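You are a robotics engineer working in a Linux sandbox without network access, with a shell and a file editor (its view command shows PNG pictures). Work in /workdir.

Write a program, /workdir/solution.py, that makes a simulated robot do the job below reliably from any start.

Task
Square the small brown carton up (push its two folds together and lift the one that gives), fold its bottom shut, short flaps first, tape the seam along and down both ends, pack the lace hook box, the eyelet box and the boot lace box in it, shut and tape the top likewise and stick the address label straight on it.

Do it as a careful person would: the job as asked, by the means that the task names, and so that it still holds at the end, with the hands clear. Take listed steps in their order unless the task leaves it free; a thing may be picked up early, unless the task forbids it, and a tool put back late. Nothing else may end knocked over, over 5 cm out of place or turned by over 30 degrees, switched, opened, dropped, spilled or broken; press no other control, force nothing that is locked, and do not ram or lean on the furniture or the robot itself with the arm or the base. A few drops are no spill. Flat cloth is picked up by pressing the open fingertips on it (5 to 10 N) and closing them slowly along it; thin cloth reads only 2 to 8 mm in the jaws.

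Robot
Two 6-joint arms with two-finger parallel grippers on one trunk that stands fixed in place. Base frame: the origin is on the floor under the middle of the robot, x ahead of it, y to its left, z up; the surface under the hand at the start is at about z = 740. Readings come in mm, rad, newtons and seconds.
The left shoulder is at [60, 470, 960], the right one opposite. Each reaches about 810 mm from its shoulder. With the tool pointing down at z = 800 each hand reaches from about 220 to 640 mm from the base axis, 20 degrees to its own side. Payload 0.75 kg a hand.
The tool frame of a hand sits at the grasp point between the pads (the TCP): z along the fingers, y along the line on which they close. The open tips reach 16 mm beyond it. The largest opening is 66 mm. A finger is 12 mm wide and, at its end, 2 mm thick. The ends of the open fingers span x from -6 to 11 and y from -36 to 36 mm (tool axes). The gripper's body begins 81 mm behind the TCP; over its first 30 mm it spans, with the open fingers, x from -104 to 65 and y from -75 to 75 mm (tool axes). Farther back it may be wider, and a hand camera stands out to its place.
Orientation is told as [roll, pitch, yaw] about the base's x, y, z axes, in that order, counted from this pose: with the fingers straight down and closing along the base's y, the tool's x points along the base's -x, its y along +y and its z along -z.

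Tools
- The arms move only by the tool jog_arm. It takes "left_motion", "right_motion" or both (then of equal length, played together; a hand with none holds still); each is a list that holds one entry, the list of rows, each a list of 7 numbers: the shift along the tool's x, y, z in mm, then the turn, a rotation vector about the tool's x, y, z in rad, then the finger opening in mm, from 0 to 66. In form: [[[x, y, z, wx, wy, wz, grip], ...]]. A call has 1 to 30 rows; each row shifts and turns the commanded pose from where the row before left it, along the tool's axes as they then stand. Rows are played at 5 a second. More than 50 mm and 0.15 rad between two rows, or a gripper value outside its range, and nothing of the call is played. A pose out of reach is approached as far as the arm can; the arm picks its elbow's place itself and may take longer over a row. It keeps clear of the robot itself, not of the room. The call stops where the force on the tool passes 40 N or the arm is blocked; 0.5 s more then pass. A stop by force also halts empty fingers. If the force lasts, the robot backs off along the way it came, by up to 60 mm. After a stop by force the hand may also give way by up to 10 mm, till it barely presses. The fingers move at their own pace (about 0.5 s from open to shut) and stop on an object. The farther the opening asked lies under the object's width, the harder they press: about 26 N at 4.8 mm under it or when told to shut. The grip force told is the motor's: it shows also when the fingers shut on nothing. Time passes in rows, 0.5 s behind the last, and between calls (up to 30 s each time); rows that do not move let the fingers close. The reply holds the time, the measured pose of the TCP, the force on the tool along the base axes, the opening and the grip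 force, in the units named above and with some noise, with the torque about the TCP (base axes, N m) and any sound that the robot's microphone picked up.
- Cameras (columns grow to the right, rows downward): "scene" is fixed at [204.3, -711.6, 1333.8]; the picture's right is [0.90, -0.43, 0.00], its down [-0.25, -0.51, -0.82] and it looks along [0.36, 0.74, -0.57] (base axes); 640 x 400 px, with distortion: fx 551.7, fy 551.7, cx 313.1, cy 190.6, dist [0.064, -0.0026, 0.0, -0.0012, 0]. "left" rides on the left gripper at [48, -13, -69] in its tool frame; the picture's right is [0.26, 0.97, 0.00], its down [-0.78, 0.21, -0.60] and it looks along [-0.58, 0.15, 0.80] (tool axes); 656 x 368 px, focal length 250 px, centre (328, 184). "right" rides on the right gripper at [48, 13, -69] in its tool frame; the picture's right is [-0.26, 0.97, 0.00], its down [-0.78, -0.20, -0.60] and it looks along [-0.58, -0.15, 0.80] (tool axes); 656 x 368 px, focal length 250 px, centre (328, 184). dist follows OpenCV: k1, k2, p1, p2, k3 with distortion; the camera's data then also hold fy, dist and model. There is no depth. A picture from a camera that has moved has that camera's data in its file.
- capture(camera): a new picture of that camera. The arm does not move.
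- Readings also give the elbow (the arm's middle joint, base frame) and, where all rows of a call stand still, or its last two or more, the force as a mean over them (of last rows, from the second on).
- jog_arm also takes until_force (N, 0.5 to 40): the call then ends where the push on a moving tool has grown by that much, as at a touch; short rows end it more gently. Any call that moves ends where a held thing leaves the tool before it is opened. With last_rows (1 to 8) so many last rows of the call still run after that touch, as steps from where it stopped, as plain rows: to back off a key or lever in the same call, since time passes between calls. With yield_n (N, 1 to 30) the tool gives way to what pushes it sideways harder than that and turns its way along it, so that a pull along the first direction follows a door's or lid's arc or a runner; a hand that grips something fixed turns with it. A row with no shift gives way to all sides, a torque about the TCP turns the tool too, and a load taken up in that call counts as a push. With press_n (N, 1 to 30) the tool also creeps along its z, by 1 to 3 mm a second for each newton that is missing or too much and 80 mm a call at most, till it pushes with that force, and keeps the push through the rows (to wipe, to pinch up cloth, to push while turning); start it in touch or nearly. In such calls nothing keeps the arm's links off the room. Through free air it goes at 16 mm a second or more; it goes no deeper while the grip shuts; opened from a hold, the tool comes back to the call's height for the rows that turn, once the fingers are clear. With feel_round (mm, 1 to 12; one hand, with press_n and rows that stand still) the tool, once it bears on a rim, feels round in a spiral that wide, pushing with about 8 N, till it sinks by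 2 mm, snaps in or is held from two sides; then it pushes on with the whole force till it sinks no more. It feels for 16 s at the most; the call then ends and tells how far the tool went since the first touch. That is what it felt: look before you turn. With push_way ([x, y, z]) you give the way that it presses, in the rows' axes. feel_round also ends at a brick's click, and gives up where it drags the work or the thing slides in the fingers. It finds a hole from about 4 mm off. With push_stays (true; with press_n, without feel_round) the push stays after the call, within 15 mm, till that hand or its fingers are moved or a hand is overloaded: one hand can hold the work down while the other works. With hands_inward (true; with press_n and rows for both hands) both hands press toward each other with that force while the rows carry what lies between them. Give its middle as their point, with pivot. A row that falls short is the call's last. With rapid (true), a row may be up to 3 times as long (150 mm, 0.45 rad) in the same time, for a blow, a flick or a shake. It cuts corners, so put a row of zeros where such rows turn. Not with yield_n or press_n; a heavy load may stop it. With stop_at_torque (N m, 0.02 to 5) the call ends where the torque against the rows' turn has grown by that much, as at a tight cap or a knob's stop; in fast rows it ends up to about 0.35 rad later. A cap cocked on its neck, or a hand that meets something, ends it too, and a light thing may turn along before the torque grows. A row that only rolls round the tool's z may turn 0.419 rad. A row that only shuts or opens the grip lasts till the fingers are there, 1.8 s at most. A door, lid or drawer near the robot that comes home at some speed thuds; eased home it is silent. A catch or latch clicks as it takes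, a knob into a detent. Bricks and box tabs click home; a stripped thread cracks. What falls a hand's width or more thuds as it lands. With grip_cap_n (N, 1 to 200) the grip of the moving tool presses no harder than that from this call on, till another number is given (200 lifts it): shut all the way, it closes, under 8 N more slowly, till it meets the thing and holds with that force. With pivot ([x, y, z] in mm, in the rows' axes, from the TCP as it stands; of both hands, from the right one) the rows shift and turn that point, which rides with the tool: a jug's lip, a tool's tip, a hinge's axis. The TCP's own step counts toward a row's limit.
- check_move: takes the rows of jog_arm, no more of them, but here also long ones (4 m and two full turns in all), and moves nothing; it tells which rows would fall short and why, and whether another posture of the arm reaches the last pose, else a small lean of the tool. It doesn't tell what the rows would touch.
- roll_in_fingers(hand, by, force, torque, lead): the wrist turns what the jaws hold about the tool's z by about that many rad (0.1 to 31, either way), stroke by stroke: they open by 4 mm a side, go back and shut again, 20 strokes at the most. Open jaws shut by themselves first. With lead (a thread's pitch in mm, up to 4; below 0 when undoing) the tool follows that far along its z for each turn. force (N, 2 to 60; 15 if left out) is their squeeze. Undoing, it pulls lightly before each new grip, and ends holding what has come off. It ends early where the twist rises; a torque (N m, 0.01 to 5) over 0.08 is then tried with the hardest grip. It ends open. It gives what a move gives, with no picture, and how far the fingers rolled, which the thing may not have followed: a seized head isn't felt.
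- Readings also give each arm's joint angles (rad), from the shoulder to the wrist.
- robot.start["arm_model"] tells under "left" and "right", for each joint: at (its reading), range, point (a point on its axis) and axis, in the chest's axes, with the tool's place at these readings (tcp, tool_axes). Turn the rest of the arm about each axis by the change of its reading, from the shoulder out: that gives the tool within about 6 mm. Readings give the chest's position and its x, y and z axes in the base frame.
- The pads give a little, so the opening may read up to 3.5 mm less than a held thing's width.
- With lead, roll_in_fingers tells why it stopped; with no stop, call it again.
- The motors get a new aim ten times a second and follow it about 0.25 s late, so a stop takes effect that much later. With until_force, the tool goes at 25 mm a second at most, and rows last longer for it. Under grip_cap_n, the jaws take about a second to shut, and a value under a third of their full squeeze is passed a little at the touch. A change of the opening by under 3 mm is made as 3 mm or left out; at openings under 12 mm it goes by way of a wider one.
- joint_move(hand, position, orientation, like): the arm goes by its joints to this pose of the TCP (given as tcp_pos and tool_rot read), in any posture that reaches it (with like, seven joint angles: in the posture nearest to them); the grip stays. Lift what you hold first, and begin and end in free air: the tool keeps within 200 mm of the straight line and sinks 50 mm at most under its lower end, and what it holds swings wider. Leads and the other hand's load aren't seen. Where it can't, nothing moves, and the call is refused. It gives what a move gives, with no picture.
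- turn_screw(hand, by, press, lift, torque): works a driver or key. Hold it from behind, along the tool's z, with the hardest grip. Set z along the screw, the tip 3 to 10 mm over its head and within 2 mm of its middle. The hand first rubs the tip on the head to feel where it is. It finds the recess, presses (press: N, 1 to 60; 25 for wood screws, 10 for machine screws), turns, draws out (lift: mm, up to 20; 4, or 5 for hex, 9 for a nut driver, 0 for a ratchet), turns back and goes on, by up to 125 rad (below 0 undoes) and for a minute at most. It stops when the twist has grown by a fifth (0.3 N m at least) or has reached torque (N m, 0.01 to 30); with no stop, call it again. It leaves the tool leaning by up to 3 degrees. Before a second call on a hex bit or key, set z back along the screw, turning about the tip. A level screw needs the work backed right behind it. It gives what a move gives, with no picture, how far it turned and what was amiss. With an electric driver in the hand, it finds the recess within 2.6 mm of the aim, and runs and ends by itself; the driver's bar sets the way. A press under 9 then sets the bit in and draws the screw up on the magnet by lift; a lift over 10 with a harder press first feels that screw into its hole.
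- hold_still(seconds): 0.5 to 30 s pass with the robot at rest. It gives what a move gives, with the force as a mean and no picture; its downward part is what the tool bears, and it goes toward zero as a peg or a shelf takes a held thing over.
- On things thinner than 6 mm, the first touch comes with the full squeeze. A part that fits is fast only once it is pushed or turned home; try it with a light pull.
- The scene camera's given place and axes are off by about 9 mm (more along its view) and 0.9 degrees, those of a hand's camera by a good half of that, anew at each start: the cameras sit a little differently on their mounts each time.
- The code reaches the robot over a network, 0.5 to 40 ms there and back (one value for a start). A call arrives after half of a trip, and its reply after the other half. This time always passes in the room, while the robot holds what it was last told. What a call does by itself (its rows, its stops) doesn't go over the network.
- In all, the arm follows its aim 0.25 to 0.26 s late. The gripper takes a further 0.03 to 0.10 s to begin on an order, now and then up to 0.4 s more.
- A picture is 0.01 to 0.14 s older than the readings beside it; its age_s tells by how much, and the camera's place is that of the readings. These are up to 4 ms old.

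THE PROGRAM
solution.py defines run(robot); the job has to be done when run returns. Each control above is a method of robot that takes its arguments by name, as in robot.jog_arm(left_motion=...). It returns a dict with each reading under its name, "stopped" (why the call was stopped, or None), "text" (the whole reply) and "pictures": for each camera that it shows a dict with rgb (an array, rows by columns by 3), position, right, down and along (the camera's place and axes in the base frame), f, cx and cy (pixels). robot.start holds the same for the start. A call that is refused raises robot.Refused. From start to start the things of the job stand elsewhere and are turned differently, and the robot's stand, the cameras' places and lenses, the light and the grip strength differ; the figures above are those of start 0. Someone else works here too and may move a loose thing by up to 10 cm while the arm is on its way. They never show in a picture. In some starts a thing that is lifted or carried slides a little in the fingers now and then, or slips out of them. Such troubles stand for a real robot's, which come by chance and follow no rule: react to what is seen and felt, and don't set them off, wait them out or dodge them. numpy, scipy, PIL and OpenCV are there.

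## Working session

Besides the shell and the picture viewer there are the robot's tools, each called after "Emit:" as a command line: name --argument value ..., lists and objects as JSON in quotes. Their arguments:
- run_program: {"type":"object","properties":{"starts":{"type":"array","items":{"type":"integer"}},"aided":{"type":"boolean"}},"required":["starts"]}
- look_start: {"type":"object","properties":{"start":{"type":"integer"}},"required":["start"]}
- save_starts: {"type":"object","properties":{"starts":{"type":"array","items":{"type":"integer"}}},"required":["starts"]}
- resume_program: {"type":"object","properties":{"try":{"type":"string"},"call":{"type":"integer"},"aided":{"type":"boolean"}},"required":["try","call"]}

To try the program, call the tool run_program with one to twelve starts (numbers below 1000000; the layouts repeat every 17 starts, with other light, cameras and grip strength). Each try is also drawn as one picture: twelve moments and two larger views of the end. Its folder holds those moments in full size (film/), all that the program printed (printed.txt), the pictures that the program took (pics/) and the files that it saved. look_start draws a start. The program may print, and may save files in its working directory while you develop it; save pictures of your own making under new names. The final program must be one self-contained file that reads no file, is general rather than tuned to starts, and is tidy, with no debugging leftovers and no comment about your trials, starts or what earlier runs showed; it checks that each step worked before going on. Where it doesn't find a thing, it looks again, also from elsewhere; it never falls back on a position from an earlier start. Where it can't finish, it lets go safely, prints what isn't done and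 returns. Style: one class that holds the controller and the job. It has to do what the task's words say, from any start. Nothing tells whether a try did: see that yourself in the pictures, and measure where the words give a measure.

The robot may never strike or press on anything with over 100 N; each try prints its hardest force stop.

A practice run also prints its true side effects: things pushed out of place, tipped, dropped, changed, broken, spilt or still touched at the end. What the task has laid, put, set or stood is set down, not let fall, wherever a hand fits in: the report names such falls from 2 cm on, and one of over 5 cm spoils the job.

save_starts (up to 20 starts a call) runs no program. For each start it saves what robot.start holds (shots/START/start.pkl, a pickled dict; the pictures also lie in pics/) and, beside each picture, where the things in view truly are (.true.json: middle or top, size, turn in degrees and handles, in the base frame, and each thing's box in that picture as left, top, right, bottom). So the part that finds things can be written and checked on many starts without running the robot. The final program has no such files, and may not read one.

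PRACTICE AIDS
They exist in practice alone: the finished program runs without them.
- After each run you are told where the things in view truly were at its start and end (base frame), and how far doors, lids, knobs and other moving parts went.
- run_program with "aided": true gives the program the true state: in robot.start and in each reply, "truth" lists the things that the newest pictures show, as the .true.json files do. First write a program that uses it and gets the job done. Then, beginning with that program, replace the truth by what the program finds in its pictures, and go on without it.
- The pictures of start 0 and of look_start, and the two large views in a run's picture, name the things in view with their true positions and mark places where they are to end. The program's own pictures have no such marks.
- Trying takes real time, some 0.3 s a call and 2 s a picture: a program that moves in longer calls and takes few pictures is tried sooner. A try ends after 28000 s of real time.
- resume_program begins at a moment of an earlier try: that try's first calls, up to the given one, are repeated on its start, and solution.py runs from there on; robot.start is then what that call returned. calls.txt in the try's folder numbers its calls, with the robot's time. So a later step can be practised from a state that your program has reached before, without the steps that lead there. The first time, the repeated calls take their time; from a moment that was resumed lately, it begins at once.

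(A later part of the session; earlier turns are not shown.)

```bash
cd /workdir; cat src/60_shut.py
```

```text
    # ---------------------------------------------------------------------------------------------------- flaps

    def by_carton(self, along, across, up=0):
        """A point by the standing carton: from the middle of its upper creases toward its far end, left and up."""
        carton = self.things['carton']
        x, y, yaw, corner = carton.at[:4]
        return np.r_[x, y, carton.rim + up] + along * level(yaw) + across * level(yaw + corner)

    def on_flap(self, flap, angle, radius, axes, aside=0, gap=0):
        """The pose with the fingertips on the outside of a flap (right, far, left, near) that is folded this far."""
        inward = level(self.things['carton'].at[2] + 90 + 90 * flap)
        crease = self.by_carton(*((0, -SHORT), (LONG, 0), (0, SHORT), (-LONG, 0))[flap], -CARD * (flap % 2))
        face = blend(-inward, Z, angle)
        gap += CARD + 5 * abs(axes[:, 0] @ face)
        return tip_at(crease + aside * np.cross(inward, Z) + radius * blend(Z, inward, angle) + gap * face, axes)

    def pushing(self, flap, angle, dips, roll, aside=0, gap=0):
        """The pose of a hand that folds a flap from behind; it dips more steeply as the flap goes down."""
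        axes = pointing(self.things['carton'].at[2] + 90 + 90 * flap, np.interp(angle, (0, 90), dips), roll)
        return self.on_flap(flap, angle, np.interp(angle, (0, 90), ((57, 52, 48, 52)[flap], 47)), axes, aside, gap)

    def face_flaps(self, pushers, opening):
        """Bring each hand behind its flap; gives for each its pose as a function of the flap's angle."""
        poses = {}
        for hand, (flap, aside, *choices) in pushers.items():
            first = min(self.things['carton'].at[4 + flap], 0)

            def way(dips, roll):
                behind = self.pushing(flap, first, dips, roll, aside, 30)
                return [shifted(behind, 40 * Z), behind] + [self.pushing(flap, a, dips, roll, aside) for a in (0, 50, 100)]

            dips, roll = self.prepare(hand, ((choice, way(*choice)) for choice in product(*choices)), ['carton'], opening)
            poses[hand] = partial(self.pushing, flap, dips=dips, roll=roll, aside=aside)
        self.move(**{hand: poses[hand](min(self.things['carton'].at[4 + pushers[hand][0]], 0), gap=12) for hand in poses})
        self.settle(*poses)
        return poses

    def fold_both(self, poses, left, right):
        """Fold two flaps at once, each from one angle to another; one that is right down is also pressed on."""
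        count = int(max(np.ptp(left), np.ptp(right)) / 5) + 2
        self.play(**{hand: [(*poses[hand](a), -np.interp(a, (98, 100), (0, 7)) * Z) for a in np.linspace(*span, count)]
                     for hand, span in (('left', left), ('right', right))})

    def start_short_flaps(self):
        """Fold both short flaps in at once, since one hand alone would only push the empty carton away."""
        poses = self.face_flaps(SHORT_PUSHERS, 40)
        self.fold_both(poses, (0, 95), (0, 95))
        self.wait(3)
        self.fold_both(poses, (95, 35), (95, 35))
        self.things['carton'].at[[5, 7]] = 50
        for hand in SIDE:
            self.withdraw(hand, 70)
            self.park(hand)
        self.inspect('carton', 'right', 'left')
        if min(self.things['carton'].at[[5, 7]]) < 20:
            raise RuntimeError('a short flap still stands')

    def fold_short_flap(self, flap, crease):
        """Fold a short flap in; to crease it, squeeze it toward its wall, so far that it springs back only to level."""
        carton = self.things['carton']

        def pose(side, lean, opening, inside, up):
            leaning = turn(-np.interp(up, (17, 53), (0, lean)) * level(carton.at[2] + 90))
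            point = self.by_carton((2 - flap) * (LONG - inside), 20 * side, up - CARD)
            leading = FINGERTIP + (2 - flap) * side * opening / 2 * Y
            return tip_at(point, leaning @ pointing(carton.at[2] + 90 * side, 83), leading)

        ways = ((stance, [pose(*stance, *station) for station in [(12, -34, 95), *FOLDING, STRADDLING]])
                for stance in product((1, -1), (0, 12)))
        stance = self.prepare('right', ways, ['carton'], 12)
        self.move(right=pose(*stance, *FOLDING[0]))
        self.settle('right')
        for station in FOLDING[1:] + [STRADDLING] * crease:
            self.arm['right'].grip = float(station[0])
            self.move(5, right=pose(*stance, *station))
        squeezed = False
        if crease and self.miss('right')[2] < 24:
            self.fingers('right', 19)
            squeezed = self.wait(15)['right_grasp_force'] > 0.7
            self.fingers('right', 66)
        self.nudge('right', 40 * Z, 6)
        self.nudge('right', 90 * Z)
        if crease and not squeezed:
            raise RuntimeError('the fingers missed the short flap')
        carton.at[4 + flap] = 90 if crease else 25

    def crease_short_flaps(self):
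        """A flap that still stands is stiff and takes the carton along, so it is first only bent."""
        standing = [flap for flap in (1, 3) if self.things['carton'].at[4 + flap] < 30]
        for flap, crease in [*product(standing, [False]), (1, True), (3, True)]:
            self.fold_short_flap(flap, crease)
            hands = SIDE if crease and flap == 3 else ['right']
            self.inspect('carton', *hands, slides=np.multiply((0, 20, 40), flap - 2))

    def holding(self, along, across, up, heading, force=0):
        """The pose of the open left fingertips on the shut long flaps."""
        axes = pointing(self.things['carton'].at[2] - 90 + heading, 35)
        return (*tip_at(self.by_carton(along, across, up), axes, FINGERTIP + 5 * X), -force * Z)

    def shut_long_flaps(self):
        """Fold the long flaps down, and leave the left hand on them with a fingertip on each."""
        carton = self.things['carton']
        poses = self.face_flaps(LONG_PUSHERS, 50)
        lead = 'left' if carton.at[6] > 30 > carton.at[4] else 'right'
        first = 35 if max(carton.at[[4, 6]]) < 30 else 10
        self.caught = min(carton.at[[4, 6]]) < 30
        self.fold_both(poses, (0, first), (0, first))
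        if max(np.linalg.norm(self.miss(hand)) for hand in SIDE) > 19:
            self.fold_both(poses, (first, -10), (first, -10))
            raise RuntimeError('a long flap catches on a short one')
        self.caught = False
        for leading, following in (((first, 70), (first, 20)), ((70, 100), (20, 15)), ((100, 100), (15, 98))):
            self.fold_both(poses, **{lead: leading, other(lead): following})
        self.arm['left'].grip = 66.0
        self.move(8, left=self.holding(-45, 14, 0, -22))
        self.move(5, left=self.holding(*ON_SEAM))
        self.move(5, 4, left=self.holding(*ON_SEAM, 20))
        carton.at[4:8] = 90
        self.withdraw('right', 100)
        views = [self.peek('right', self.by_carton(0, 0, -40), carton.at[2] + 45, 45, 330), self.snap('scene')]
        before = self.by_carton(0, 0)
        seen = self.recognise('carton', views, carton.at)
        carton.at[4:8] = 90
        if not seen or self.miss('left')[2] > 14 or abs((self.by_carton(0, 0) - before) @ level(carton.at[2] + 90)) > 28:
            raise RuntimeError('the long flaps are not held shut')

    # --------------------------------------------------------------------------------------------------- taping

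    def place_of(self, name):
        at = self.things[name].at
        return np.r_[at[:2], at[3]], yawed(at[2])

    def take_up(self, hand, name, grip, weight=0):
        """Note that the hand now holds a thing; grip is the tool's pose in the thing's axes."""
        arm = self.arm[hand]
        arm.held, arm.grasp = (name, self.things.pop(name)), grip
        thing = arm.held[1]
        points = (dots((thing.bulk or thing.shape)(np.zeros(4))) - grip[0]) @ grip[1]
        points = points[np.linalg.norm(points, axis=1) > 30]
        arm.spheres = np.c_[points, np.full(len(points), 3)][::len(points) // 150 + 1]
        arm.loads = [((GUN_ROLL - grip[0]) @ grip[1], weight * Z)]

    def put_down(self, hand):
        """Note that the hand holds its thing no longer; gives the thing."""
        arm = self.arm[hand]
        (name, thing), arm.held = arm.held, None
        arm.spheres, arm.loads, arm.tip = np.zeros((0, 4)), [], FINGERTIP
        self.things[name] = thing
        return thing

    @staticmethod
    def tipping_gun(at):
        """The poses in which the hand rolls the gun from its side to upright, just above the place where it lies."""
        point, axes = absolute((np.r_[at[:2], at[3]], yawed(at[2])), GUN_GRASP)
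        body, poses = (np.vstack(GUN_BODY) - GUN_GRIP) @ GUN_GRASP[1], []
        for angle in range(0, 91, 5):
            rolled = axes @ yawed(angle)
            poses.append((np.r_[point[:2], TABLE + 27 + 0.35 * angle - (body @ rolled[2]).min()], rolled))
        return poses

    def gun_way(self, back):
        """How the right hand comes down on the lying gun, goes on till its body pushes the handle's end, and lifts it."""
        place, offsets = self.place_of('tape gun'), ([-back, 0, 75], [-8, 0, 12], [-4, 0, 0], [18, 0, 0])
        lifting = [shifted(pose, 10 * place[1][:, 0]) for pose in self.tipping_gun(self.things['tape gun'].at)]
        return [absolute(place, (GUN_GRIP + off, pointing(0, 35))) for off in offsets] + lifting

    def fetch_gun(self):
        """Take the gun so that the handle's end comes to bear under the gripper's body when it is lifted."""
        arm = self.arm['right']
        _, near, astride, pushed, lifted, *tipping = self.reach_for('right', 'tape gun', self.gun_way, [(24,), (14,), (6,)], 54)
        self.move(right=near)
        self.settle('right')
        self.move(5, right=astride)
        self.move(5, right=pushed)
        ahead = self.place_of('tape gun')[1][:, 0]
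        self.nudge('right', (self.miss('right') @ ahead - 7.5) * ahead, 3)
        self.settle('right', within=1)
        if not 16 < self.fingers('right', 0) < 28:
            raise RuntimeError("the fingers missed the gun's handle")
        if self.gun_home is None:
            self.gun_home = self.things['tape gun'].at
        self.take_up('right', 'tape gun', GUN_GRASP, GUN_WEIGHT)
        arm.tip, self.aside = (GUN_ROLLER - GUN_GRIP) @ arm.grasp[1], -6
        self.move(8, right=lifted)
        self.play(right=tipping)

    def rolling(self, along, up, pitch, load=0, press=0):
        """The pose that has the gun's roller at this place on the seam's line, with the gun's nose down by pitch.

        Load 1 is a firm push toward the far end, press a force downward; the hand turns against the twist that
        they give the gun in the fingers.
        """
        yaw, lever = self.things['carton'].at[2], spin(1, np.radians(pitch)) @ UPRIGHT @ (GUN_ROLLER - GUN_GRIP)
        twist = GUN_TWIST * (load + press / GUN_PUSH * lever[0] / lever[2])
        axes = yawed(yaw) @ spin(1, np.radians(pitch - twist)) @ UPRIGHT @ GUN_GRASP[1]
        roller = self.by_carton(along, self.aside, CARD + up)
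        return roller - yawed(yaw) @ lever, axes, GUN_PUSH * load * level(yaw) - press * Z

    def far_way(self, pitch, up):
        """The gun's way from behind the carton up its far wall and onto the top."""
        stations = (WALL + 28, 10, 64), (WALL + 12, up, pitch), (WALL, -9, pitch - 6, -1), (WALL + 4, 26, pitch - 6)
        return [self.rolling(*station)[:2] for station in stations]

    def near_way(self, pitch):
        """The gun's way along the top, down the near wall and away."""
        stations = ((82, 12, 63), (-88, 12, pitch + 3), (-WALL - 8, 16, pitch), (-WALL - 8, -20, pitch),
                    (-WALL, -52, pitch, 1), (-WALL - 12, -45, 48), (-WALL - 12, 45, 48))
        return [self.rolling(*station)[:2] for station in stations]

    def roll_to(self, along, up, pitch, *push, step=6):
        """Take the roller to a station; if the arm cannot reach that, then with the gun tipped a little more or less."""
        for change in (0, 2, -2, 4, -4, 6):
            with suppress(Unreachable):
                return self.move(step, 3, right=self.rolling(along, up, pitch + change, *push))
        raise Unreachable('the gun cannot be brought to its place')

    def press_on(self, lifted, pressed, least, most):
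        """Roll to the station pressed(load), ever more firmly, till tape is heard to pay out; gives that load, or 0.

        The gun may have shifted in the fingers, so the roller is also lifted and tried to either side of its aim.
        """
        rips, middle = self.heard.count('rip'), self.aside
        for load, aside in dict.fromkeys((min(max(load, least), most), aside) for load, aside in PRESSINGS):
            before = self.aside
            try:
                if before != middle + aside:
                    self.roll_to(*lifted)
                    if self.heard.count('rip') == rips:
                        self.aside = middle + aside
                        self.roll_to(*lifted)
                self.roll_to(*pressed(load))
            except Unreachable:
                self.aside = before
            if self.heard.count('rip') > rips:
                self.aside += 6 * np.sign(self.aside - middle)
                return load
        self.aside = middle
        return 0

    @staticmethod
    def on_wall(end, up, pitch, load=0):
        """A station on the far (1) or near (-1) wall; a firm push makes the gun sink, so it then starts higher."""
        return end * WALL, max(up, np.interp(load * end, (0.6, 1.1), (-55, -34))), pitch, -end * load

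    def roll_on_top(self, along, pitch):
        self.press_on((along, 20, pitch), lambda load: (along, 12, pitch, 0, 12 * load), 0.9, 1.1)

    def roll_on_wall(self, end, up, pitch, least):
        """Roll to this height on a wall; gives the load under which the tape stuck."""
        load = self.press_on(self.on_wall(end, up, pitch), partial(self.on_wall, end, up, pitch), least, 1.5)
        if not load:
            raise RuntimeError('the tape did not stick')
        return load

    def touch_wall(self, end, up, pitch):
        """Stick the tape to a wall; gives a load under which it goes on sticking."""
        load = max(self.roll_on_wall(end, up, pitch, 0.45) + 0.15, 0.9)
        with suppress(Unreachable):
            self.roll_to(*self.on_wall(end, up, pitch, load))
        return load

    def start_tape(self):
        """Roll the tape up the far wall and onto the top."""
        carton = self.things['carton']
        ways = ((far, self.far_way(*far) + self.near_way(near)) for far in FAR_STARTS for near in NEAR_PITCHES)
        pitch, up = self.prepare('right', ways, ['carton', 'left'], enough=8)
        self.move(12, right=self.rolling(WALL + 12, up, pitch))
        self.settle('right')
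        self.heard = ''
        load = self.touch_wall(1, up, pitch)
        self.aside += 6
        self.roll_on_wall(1, -9, pitch - 6, load)
        along = level(carton.at[2])
        carton.at[:2] += along[:2] * np.clip(self.miss('right') @ along, -15, 0)
        for up in (-9, 26):
            self.roll_to(WALL + 4, up, pitch - 6, step=8)
        self.aside -= 2
        self.roll_to(84, 26, pitch - 6, step=8)
        self.roll_on_top(84, pitch - 6)
        if self.miss('right')[2] < -13:
            raise RuntimeError('the roller did not get onto the top')

    def round_near_edge(self, pitch):
        """Take the roller over the top's near edge; it stays high if the carton has been drawn along."""
        carton = self.things['carton']
        for _ in range(3):
            self.roll_to(-WALL - 8, 14, pitch)
            free = min(self.miss('right')[2], 9)
            self.roll_to(-WALL - 8, -6, pitch)
            if self.miss('right')[2] < max(9, free + 5):
                return self.roll_to(-WALL - 6, -20, pitch)
            self.roll_to(-WALL - 8, 12, pitch)
            carton.at[:2] -= 12 * level(carton.at[2])[:2]
        raise RuntimeError('the roller did not get past the edge')

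    def finish_tape(self):
        """With the left hand moved aside, roll the tape along the seam and down the near wall, and cut it there."""
        for station in ((-54, 2, 14, -25), (-45, 65, 20, -18), (0, 55, 20, 0)):
            self.move(12, left=self.holding(*station))
        self.move(6, left=self.holding(*BY_SEAM, 13))
        ways = ((pitch, self.near_way(pitch)) for pitch in NEAR_PITCHES)
        pitch = self.choose('right', ways, ['carton', 'left'], enough=6).choice or NEAR_PITCHES[-1]
        for along in (40, -3, -45, -88):
            self.roll_on_top(along, np.interp(along, (-88, -20, 82), (pitch + 3, 52, 63)))
        self.roll_to(-92, 16, pitch + 1)
        self.move(6, 3, left=self.holding(*BY_SEAM, 20))
        self.round_near_edge(pitch)
        load = self.touch_wall(-1, -22, pitch)
        self.torn = 'snap' in self.heard
        load = self.roll_on_wall(-1, -52, pitch, load)
        for tipped in (50, 58, 66):
            if self.heard.rfind('rip') > self.heard.rfind('snap'):
                self.roll_to(-WALL, -52, tipped, load, step=5)
        for up in (-45, 45):
            self.roll_to(-WALL - 12, up, 48, step=12)
        self.move(6, left=self.holding(0, 55, 12, 0))
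        self.withdraw('left')

    def return_gun(self):
        """Lay the gun down where it was first taken from, or a little ahead if that is tight by the robot's base.

        It is rolled onto its side only just above the table, since it swings down then if it has slid in the fingers.
        """
        at = self.gun_home + [np.clip(468 - self.gun_home[0], 0, 22), 0, 0, 0]
        rest = absolute((np.r_[at[:2], at[3]], yawed(at[2])), GUN_GRASP)
        way = self.tipping_gun(at)[::-1]
        self.travel('right', self.choose('right', [(None, way)], ['table']).start)
        self.play(right=way)
        self.set_down('right', rest, 24)
        self.put_down('right').at, self.gun_home = at, None
        self.fingers('right', 54)
        self.move(10, right=shifted(rest, yawed(at[2]) @ [-8, 0, 12]))
        self.move(right=shifted(rest, yawed(at[2]) @ [-10, 0, 85]))

    def taped(self):
        """Whether the flaps are shut and tape shows along the seam and down the ends, wherever a camera faces them."""
        views = self.inspect('carton', 'right', 'left', dip=35)
        yaw = self.things['carton'].at[2]
        stations = [(along, CARD, Z) for along in range(-90, 91, 45)]
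        stations += [(end * (LONG + CARD), -down, end * level(yaw)) for end in (1, -1) for down in (10, 28)]
        for along, up, normal in stations:
            points, contrasts = np.array([self.by_carton(along, across, up) for across in (-8, 8, -52, -44, 44, 52)]), []
            for view in views:
                lens = self.lens(view)
                pixels = self.project(view, lens, points).T[::-1]
                if unit(lens[0] - points[0]) @ normal > 0.4 and map_coordinates(view.bright, pixels, order=1).min() > 35:
                    amber = map_coordinates(cv2.blur(view.chroma[..., 0] - view.chroma[..., 1], (3, 3)), pixels, order=1)
                    contrasts.append(amber[:2].min() - np.median(amber[2:]))
            if max(contrasts, default=1) < 0.15:
                return False
        return not self.flaps_open()

    def flaps_open(self):
        return min(self.things['carton'].at[[4, 6]]) < 66

    def shut_and_tape(self):
        """Shut the flaps on top and tape them, as far as that is still to do."""
        if self.flaps_open() or self.torn or not self.taped():
            self.inspect('tape gun', 'right', dip=70, distance=330)
            if self.caught:
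                self.crease_short_flaps()
                self.caught = False
            self.put_back()
            self.shut_long_flaps()
            self.fetch_gun()
            self.start_tape()
            self.finish_tape()
            self.return_gun()
            self.park('left')
            if self.torn or not self.taped():
                raise RuntimeError('the tape does not run along the seam and down both ends in one piece')
        elif self.gun_home is not None:
            self.inspect('tape gun', 'right', dip=70, distance=330)
            self.fetch_gun()
            self.return_gun()

    # ---------------------------------------------------------------------------------------------- turning over

    def clamping(self, hand, spot, roll, part, lift, gap=0, force=0):
        """The pose of a hand on its long wall, when this part of the carton's half turn to the spot is done."""
        at = self.things['carton'].at
        yaw = at[2] + (spot[2] - at[2]) * part - 12 * np.sin(np.pi * part)
        inward = level(yaw + 90 * SIDE[hand])
        turned = turn(180 * part * level(yaw - 90))
        low = (brick((-LONG - CARD, 0, -FLAP - 36), (LONG + CARD, 0, 68.5)) @ (turned @ yawed(yaw)).T)[:, 2].min()
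        middle = np.r_[at[:2] + (spot[:2] - at[:2]) * part, TABLE - low + lift]
        wall, dip = middle - inward * (SHORT + CARD + gap), 10 - 0.22 * lift
        if hand == 'left':
            return (*tip_at(wall, pointing(yaw - 90, dip, roll), FINGERTIP - 5 * X), force * inward)
        up = turn(roll * inward) @ turned[:, 2]
        axes = frame(blend(inward, -up, dip * (1 - 2 * part)), up)
        return (*tip_at(wall - inward * 5 * abs(axes[:, 0] @ inward), axes), force * inward)

    def turning_ways(self, spot, part=1):
        """For each hand, its opening and the ways in which it could do this part of the half turn."""
        def way(hand, roll):
            pose = partial(self.clamping, hand, spot, roll)
            turning = [pose(t, 22) for t in np.linspace(0, part, int(8 * part) + 1)]
            return [shifted(pose(0, 0, 25), 60 * Z), pose(0, 0, 25), *turning] + [pose(1, 0, 20)] * (part == 1)

        return [(hand, opening, [(roll, way(hand, roll)) for roll in rolls])
                for hand, opening, rolls in (('right', 56, CLAMP_ROLLS), ('left', 0, [0]))]

    def turn_over(self):
        """Clamp the carton between both hands and turn it end over end; the shut left fingers are its pivot."""
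        if self.things['carton'].shape is upturned_carton:
            spot = self.free_spot((*self.things['carton'].at[:2], TURNED_YAW), upright_carton, self.turning_ways)
            pose = {hand: partial(self.clamping, hand, spot, self.prepare(hand, ways, ['carton'], opening))
                    for hand, opening, ways in self.turning_ways(spot)}

            def both(*where):
                return {hand: pose[hand](*where) for hand in SIDE}

            self.move(**both(0, 0, 25))
            self.settle(*SIDE)
            self.move(8, **both(0, 0, 1))
            self.move(8, 4, **both(0, 0, 0, 18))
            self.move(5, **both(0, 22, 0, 18))
            self.play(**{hand: [pose[hand](t, 22, 0, 18) for t in np.linspace(0, 1, 46)] for hand in SIDE})
            lowering, clear = [(both(1, lift, 0, 18), both(1, lift)) for lift in (12, 7, 3, -1)], both(1, 0, 20)
            self.stands(upright_carton, spot, TABLE + CARD + 2 * HIGH - 1)
            for clamped, loose in lowering:
                self.move(4, **clamped)
                if max(self.miss(hand)[2] for hand in SIDE) > 9:
                    break
            self.move(4, 3, **loose)
            self.move(10, **clear)
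            for hand in SIDE:
                self.nudge(hand, 130 * Z)
        self.inspect('carton', 'right', 'left')
```

```bash
cd /workdir; cat src/70_pack.py src/80_job.py src/90_run.py
```

```text
    # -------------------------------------------------------------------------------------------------- packing

    def grasp_of(self, name, heading, dip, beyond, depth):
        """The tool's pose in a box's own axes, for a grasp across its width and this far beyond its middle."""
        return level(heading) * beyond + Z * (GOODS[name][1][2] - depth), pointing(heading, dip)

    def picking_way(self, name, *grasp):
        pose = absolute(self.place_of(name), self.grasp_of(name, *grasp))
        return [shifted(pose, 15 * Z - 80 * pose[1][:, 2]), shifted(pose, 25 * Z), pose]

    def pick(self, hand, name, grasps):
        """Lift one of the goods with the best of these grasps."""
        _, over, grasp = self.reach_for(hand, name, partial(self.picking_way, name), grasps, 66)
        self.move(**{hand: over})
        self.settle(hand)
        self.move(8, **{hand: grasp})
        self.settle(hand)
        if not -6 < self.fingers(hand, 0) - GOODS[name][1][1] < 3:
            raise RuntimeError(f'the fingers missed the {name}')
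        self.take_up(hand, name, relative(self.place_of(name), grasp))
        self.nudge(hand, 70 * Z, 15)

    def packing_grasps(self, name):
        return [(heading, *STOWAGE[name].grasp, -4) for heading in (0, 180)]

    def fitting(self, hand, name, grasps, enough):
        """Those of the grasps for which the hand has this much room."""
        return [grasp for grasp in grasps if self.choose(
            hand, [(None, self.picking_way(name, *grasp))], (name, *SIDE), 66, enough).room >= enough]

    def passing_place(self, name):
        """A free place that both hands reach, and the left hand's grasps that fit it.

        It is on the table or the board if that can be, else on top of another of the goods.
        """
        (middle, axes), spots = self.place_of('board'), []
        for x, y, yaw in PASSING_SPOTS:
            on_board = (np.abs(([x, y, 0] - middle) @ axes) < np.divide(BOARD, 2) - 22)[:2].all()
            spots.append(((x, y, yaw, TABLE + BOARD[2] * on_board), 'board' if on_board else name))
        spots += [(self.things[base].at + [0, 0, 0, GOODS[base][1][2]], base) for base in GOODS
                  if base != name and base in self.things]
        for taking, enough in ((9, 9), (4, 4), (0, 9), (0, 0), (self.least_room(), 4), (self.least_room(), 0)):
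            grasps = self.fitting('left', name, PASSING_GRASPS, taking)
            for at, base in spots if grasps else []:
                at = np.array(at, float)
                with self.supposing(name, at):
                    if (self.leeway(self.things[name].shape(at), name, base) > 2 * enough
                            and self.fitting('right', name, self.packing_grasps(name), enough + 4)
                            and self.fitting('left', name, grasps, enough)):
                        return at, self.fitting('left', name, grasps, enough)
        raise RuntimeError(f'there is no place to pass the {name} on')

    def lay_down(self, hand, at):
        """Set the box in the hand down at this place and let go of it."""
        rest = absolute((np.r_[at[:2], at[3]], yawed(at[2])), self.arm[hand].grasp)
        self.prepare(hand, [(None, [shifted(rest, 70 * Z), shifted(rest, 20 * Z)])])
        self.set_down(hand, rest)
        self.put_down(hand).at = at
        self.fingers(hand, 66)
        self.nudge(hand, 90 * Z)

    def pass_on(self, name):
        """With the left hand, put one of the goods down where the right hand can take it."""
        at, grasps = self.passing_place(name)
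        self.pick('left', name, grasps)
        self.lay_down('left', at)
        self.park('left')

    def pack(self, name):
        """Set one of the goods in the carton.

        It enters lengthwise and is turned between the flaps; then it leans outward, so that the hand clears them.
        """
        carton, stow, (_, width, height) = self.things['carton'], STOWAGE[name], GOODS[name][1]
        if np.linalg.norm(self.things[name].at[:2] - carton.at[:2]) < SHORT:
            return self.check_packed(name)
        for box in [box for box in GOODS if box in self.things and self.retries][::-1]:
            with suppress(RuntimeError):
                self.inspect(box, 'left', dip=65, distance=330)
        self.inspect('carton', 'right', dip=65)
        if not self.fitting('right', name, self.packing_grasps(name), 6 - 4 * self.retries):
            self.pass_on(name)
        self.pick('right', name, self.packing_grasps(name))
        grasp = self.arm['right'].grasp
        ahead = bearing(grasp[1][:, 2])

        def pose(side, share, z, lean=0, yaw=90):
            axes = turn(lean * level(carton.at[2] + 90)) @ yawed(carton.at[2] + yaw * side - ahead)
            middle = np.r_[self.by_carton(stow.along * share, stow.across * side * (share + 1) / 2)[:2], z + height / 2]
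            return absolute((middle - axes[:, 2] * height / 2, axes), grasp)

        def way(side):
            floor = carton.rim - stow.depth
            return [pose(side, 0.3, carton.rim + FLAP + 25, yaw=25), pose(side, 0.3, carton.rim + 25, yaw=25),
                    pose(side, 0.3, carton.rim + 25), pose(side, 1, max(floor + 14, carton.rim - 35), stow.lean),
                    pose(side, 1, floor + 3, stow.lean)]

        ways = ((side, way(side)) for side in ((1, -1) if carton.at[4] < carton.at[6] + 7 else (-1, 1)))
        _, entered, mouth, inside, rest = way(self.prepare('right', ways, ['carton', 'table']))
        self.settle('right')
        self.move(15, right=entered)
        self.move(15, 10, right=mouth)
        self.settle('right')
        self.move(10, right=inside)
        self.settle('right')
        self.move(5, right=rest)
        thing = self.put_down('right')
        thing.at = np.r_[self.by_carton(stow.along, stow.across)[:2], carton.at[2] + 90, carton.rim - stow.depth]
        self.fingers('right', width + 10)
        for station in (inside, mouth, shifted(mouth, FLAP * Z)):
            self.move(12, right=station)
        self.check_packed(name)

    def check_packed(self, name):
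        """See the box in the carton, or else that it lies nowhere outside."""
        thing, carton = self.things[name], self.things['carton']
        views = [self.peek('right', self.by_carton(0, 0, -60), carton.at[2], 85, 300)]
        if self.share(views, thing.colours, thing.shape(self.measure(views, thing, thing.at)[0])) < 0.4:
            thing.at[3] = TABLE
            with suppress(RuntimeError):
                self.find(name, self.overview('right'), 'right')
            if np.linalg.norm(thing.at[:2] - carton.at[:2]) > LONG:
                raise RuntimeError(f'the {name} is not in the carton')
        del self.things[name]

    # ------------------------------------------------------------------------------------------------ labelling

    def label_grasp(self, heading, dip, roll):
        """The tool's pose in the label's axes: aslant on the end that overhangs the feeder, jaws above each other."""
        inset = 13 + 3 * self.retries
        return tip_at(np.array([inset - LABEL[0] / 2, -22 * np.sign(heading), 0]), pointing(heading, dip, roll))

    def label_way(self, *grasp):
        place, pose = self.place_of('label'), self.label_grasp(*grasp)
        back = -40 * level(grasp[0])
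        return [absolute(place, shifted(pose, off)) for off in (back + 60 * Z, back, 0, [-15, 0, 15], [-50, 0, 60])]

    def on_top(self, end, pose, along=0, up=0):
        """A pose that is told in the axes of a label in the middle of the carton's top, pointing to this end."""
        axes = yawed(self.things['carton'].at[2] + end)
        return absolute((self.by_carton(0, 0, CARD + up) + axes @ [along, -6, 0], axes), pose)

    def dabbing(self, end, along, across, up, heading, dip):
        return self.on_top(end, tip_at(np.array([along, across, up]), pointing(heading, dip), FINGERTIP + 5 * X))

    def fetch_label(self):
        """Draw the label off its feeder, with the hand and grasp that have most room there and on the carton."""
        plans = []
        for hand, end in (('left', 180), ('right', 0)):
            for grasp in LABEL_GRASPS:
                laying = [self.on_top(end, self.label_grasp(*grasp), *at) for at in ((16, 115), (0, 9))]
                room = min(self.choose(hand, [(None, self.label_way(*grasp))], ('label', *SIDE), 30).room,
                           self.choose(hand, [(None, laying)], ('carton', *SIDE), 10).room)
                plans.append((min(room, 12), -len(plans), hand, end, grasp))
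        _, _, hand, end, grasp = max(plans)
        self.things['label'].spread = 12, 12, 8, 6
        _, before, at, loose, clear = self.reach_for(hand, 'label', self.label_way, [grasp], 30)
        self.move(**{hand: before})
        self.settle(hand)
        self.move(8, **{hand: at})
        self.settle(hand)
        self.fingers(hand, 0)
        self.label_hold = hand, end, self.label_grasp(*grasp)
        self.move(5, **{hand: loose})
        self.move(8, **{hand: clear})
        with suppress(RuntimeError):
            for _ in range(3):
                self.nudge(hand, 30 * Z, 15)

    def lay_label(self, hand, end, held):
        """Lay the label on the top, and have the other hand press it before letting go."""
        hanging = (dots([brick((-50, -38, -80), (57, 38, 0))]) - held[0]) @ held[1]
        self.arm[hand].spheres = np.c_[hanging, np.full(len(hanging), 3)]
        self.prepare(hand, [(None, [self.on_top(end, held, 16, 115)])])
        self.arm[hand].spheres = np.zeros((0, 4))
        self.settle(hand)
        for along, up in ((16, 75), (16, 60), (8, 40), (2, 20), (0, 9)):
            self.move(5, **{hand: self.on_top(end, held, along, up)})
        helper = other(hand)
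        self.dab(helper, end, 12, 16, self.face_label(helper, end, [(12, 16)]))
        self.fingers(hand, 10)
        self.label_hold, self.label_laid = None, True
        self.nudge(hand, -42 * unit(self.aim(hand)[1][:, 2] * [1, 1, 0]), 3)
        self.nudge(helper, 15 * Z, 5)
        for side in SIDE:
            self.withdraw(side)
            self.park(side)

    def stick_label(self):
        """Stick the label on the carton's top and press it down all over, as far as that is still to do."""
        if not self.label_laid:
            if not self.label_hold:
                self.fetch_label()
            self.lay_label(*self.label_hold)
        spots = list(product((20, 0, -20), (-16, 6, 28)))
        stance = self.face_label('right', 0, spots)
        for along, across in spots:
            self.move(8, right=self.dabbing(0, along, across, 14, *stance))
            self.dab('right', 0, along, across, stance)
        self.nudge('right', 15 * Z, 5)
        self.withdraw('right')
        self.check_label()

    def check_label(self):
        """See that the label lies straight on the carton's top."""
        carton = self.things['carton']
        carton.colours = 'card', 'amber', 'white'
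        views = self.inspect('carton', 'right', dip=70, distance=300)
        middle = self.by_carton(0, 0, CARD)
        self.label_laid = self.recognise('label', views, (*middle[:2], carton.at[2], middle[2]))
        if not self.label_laid:
            raise RuntimeError('the label is not on the carton')
        if abs(wrap(self.things['label'].at[2] - carton.at[2], 180)) > 10:
            print('The label sticks askew.')

    def face_label(self, hand, end, spots):
        """Bring the open fingers over the label; gives the heading and dip in which they reach these spots on it."""
        stances = product((end + 90, end + 70) if hand == 'right' else (-90, -110, -125), (60, 50, 40, 35))
        ways = ((stance, [self.dabbing(end, *spots[0], 60, *stance)] + [self.dabbing(end, *at, 0, *stance) for at in spots])
                for stance in stances)
        return self.prepare(hand, ways, ['carton'], 56)

    def dab(self, hand, end, along, across, stance):
        self.move(8, **{hand: self.dabbing(end, along, across, 3, *stance)})
        self.move(4, 3, **{hand: (*self.dabbing(end, along, across, 0, *stance), -14 * Z)})

    # -------------------------------------------------------------------------------------------------- the job

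    def steps(self):
        return [('finding the things', self.survey),
                ('making room', self.push_board),
                ('squaring the carton up', self.square_up),
                ('standing the carton on its top flaps', self.stand_up),
                ('folding the short bottom flaps', self.start_short_flaps),
                ('creasing the short bottom flaps', self.crease_short_flaps),
                ('placing the carton for taping', partial(self.shift_carton, BOTTOM_SPOT)),
                ('shutting and taping the bottom', self.shut_and_tape),
                ('turning the carton over', self.turn_over),
                ('placing the carton for packing', partial(self.shift_carton, TOP_SPOT)),
                *((f'packing the {name}', partial(self.pack, name)) for name in GOODS),
                ('folding the short top flaps', self.crease_short_flaps),
                ('shutting and taping the top', self.shut_and_tape),
                ('sticking the label on', self.stick_label)]

    def let_go(self, hand):
        """Put back what the hand holds, or else open it where it is, and take it out of the way."""
        arm = self.arm[hand]
        if arm.held and self.width(hand) < 12:
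            self.put_down(hand)
        if not arm.held and self.width(hand) > 1:
            self.fingers(hand, min(66, self.width(hand) + 12))
        with suppress(RuntimeError):
            self.withdraw(hand)
        if arm.held:
            name, thing = arm.held
            self.return_gun() if name == 'tape gun' else self.lay_down(hand, thing.at)
        self.park(hand)

    def recover(self):
        """After a step has failed: free both hands, see how the carton now stands, and put it right."""
        for hand in ('right', 'left') * 2:
            with suppress(Exception):
                self.let_go(hand)
        if 'carton' in self.things:
            with suppress(Exception):
                self.inspect('carton', 'right', 'left')
        if self.spot is not None and not (self.label_hold or self.arm['right'].held or self.arm['left'].held):
            with suppress(Exception):
                self.put_back()

    def attempt(self, title, step):
        for self.retries in range(5):
            try:
                step()
                return True
            except Exception as trouble:
                print(f'Trouble in {title}: {trouble}.')
                self.recover()
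        return False

    def work(self):
        steps = self.steps()
        while steps and self.attempt(*steps[0]):
            steps.pop(0)
        print('Not done: ' + '; '.join(title for title, _ in steps) + '.' if steps else 'The carton is packed and labelled.')


def run(robot):
    CartonPacker(robot).work()
```

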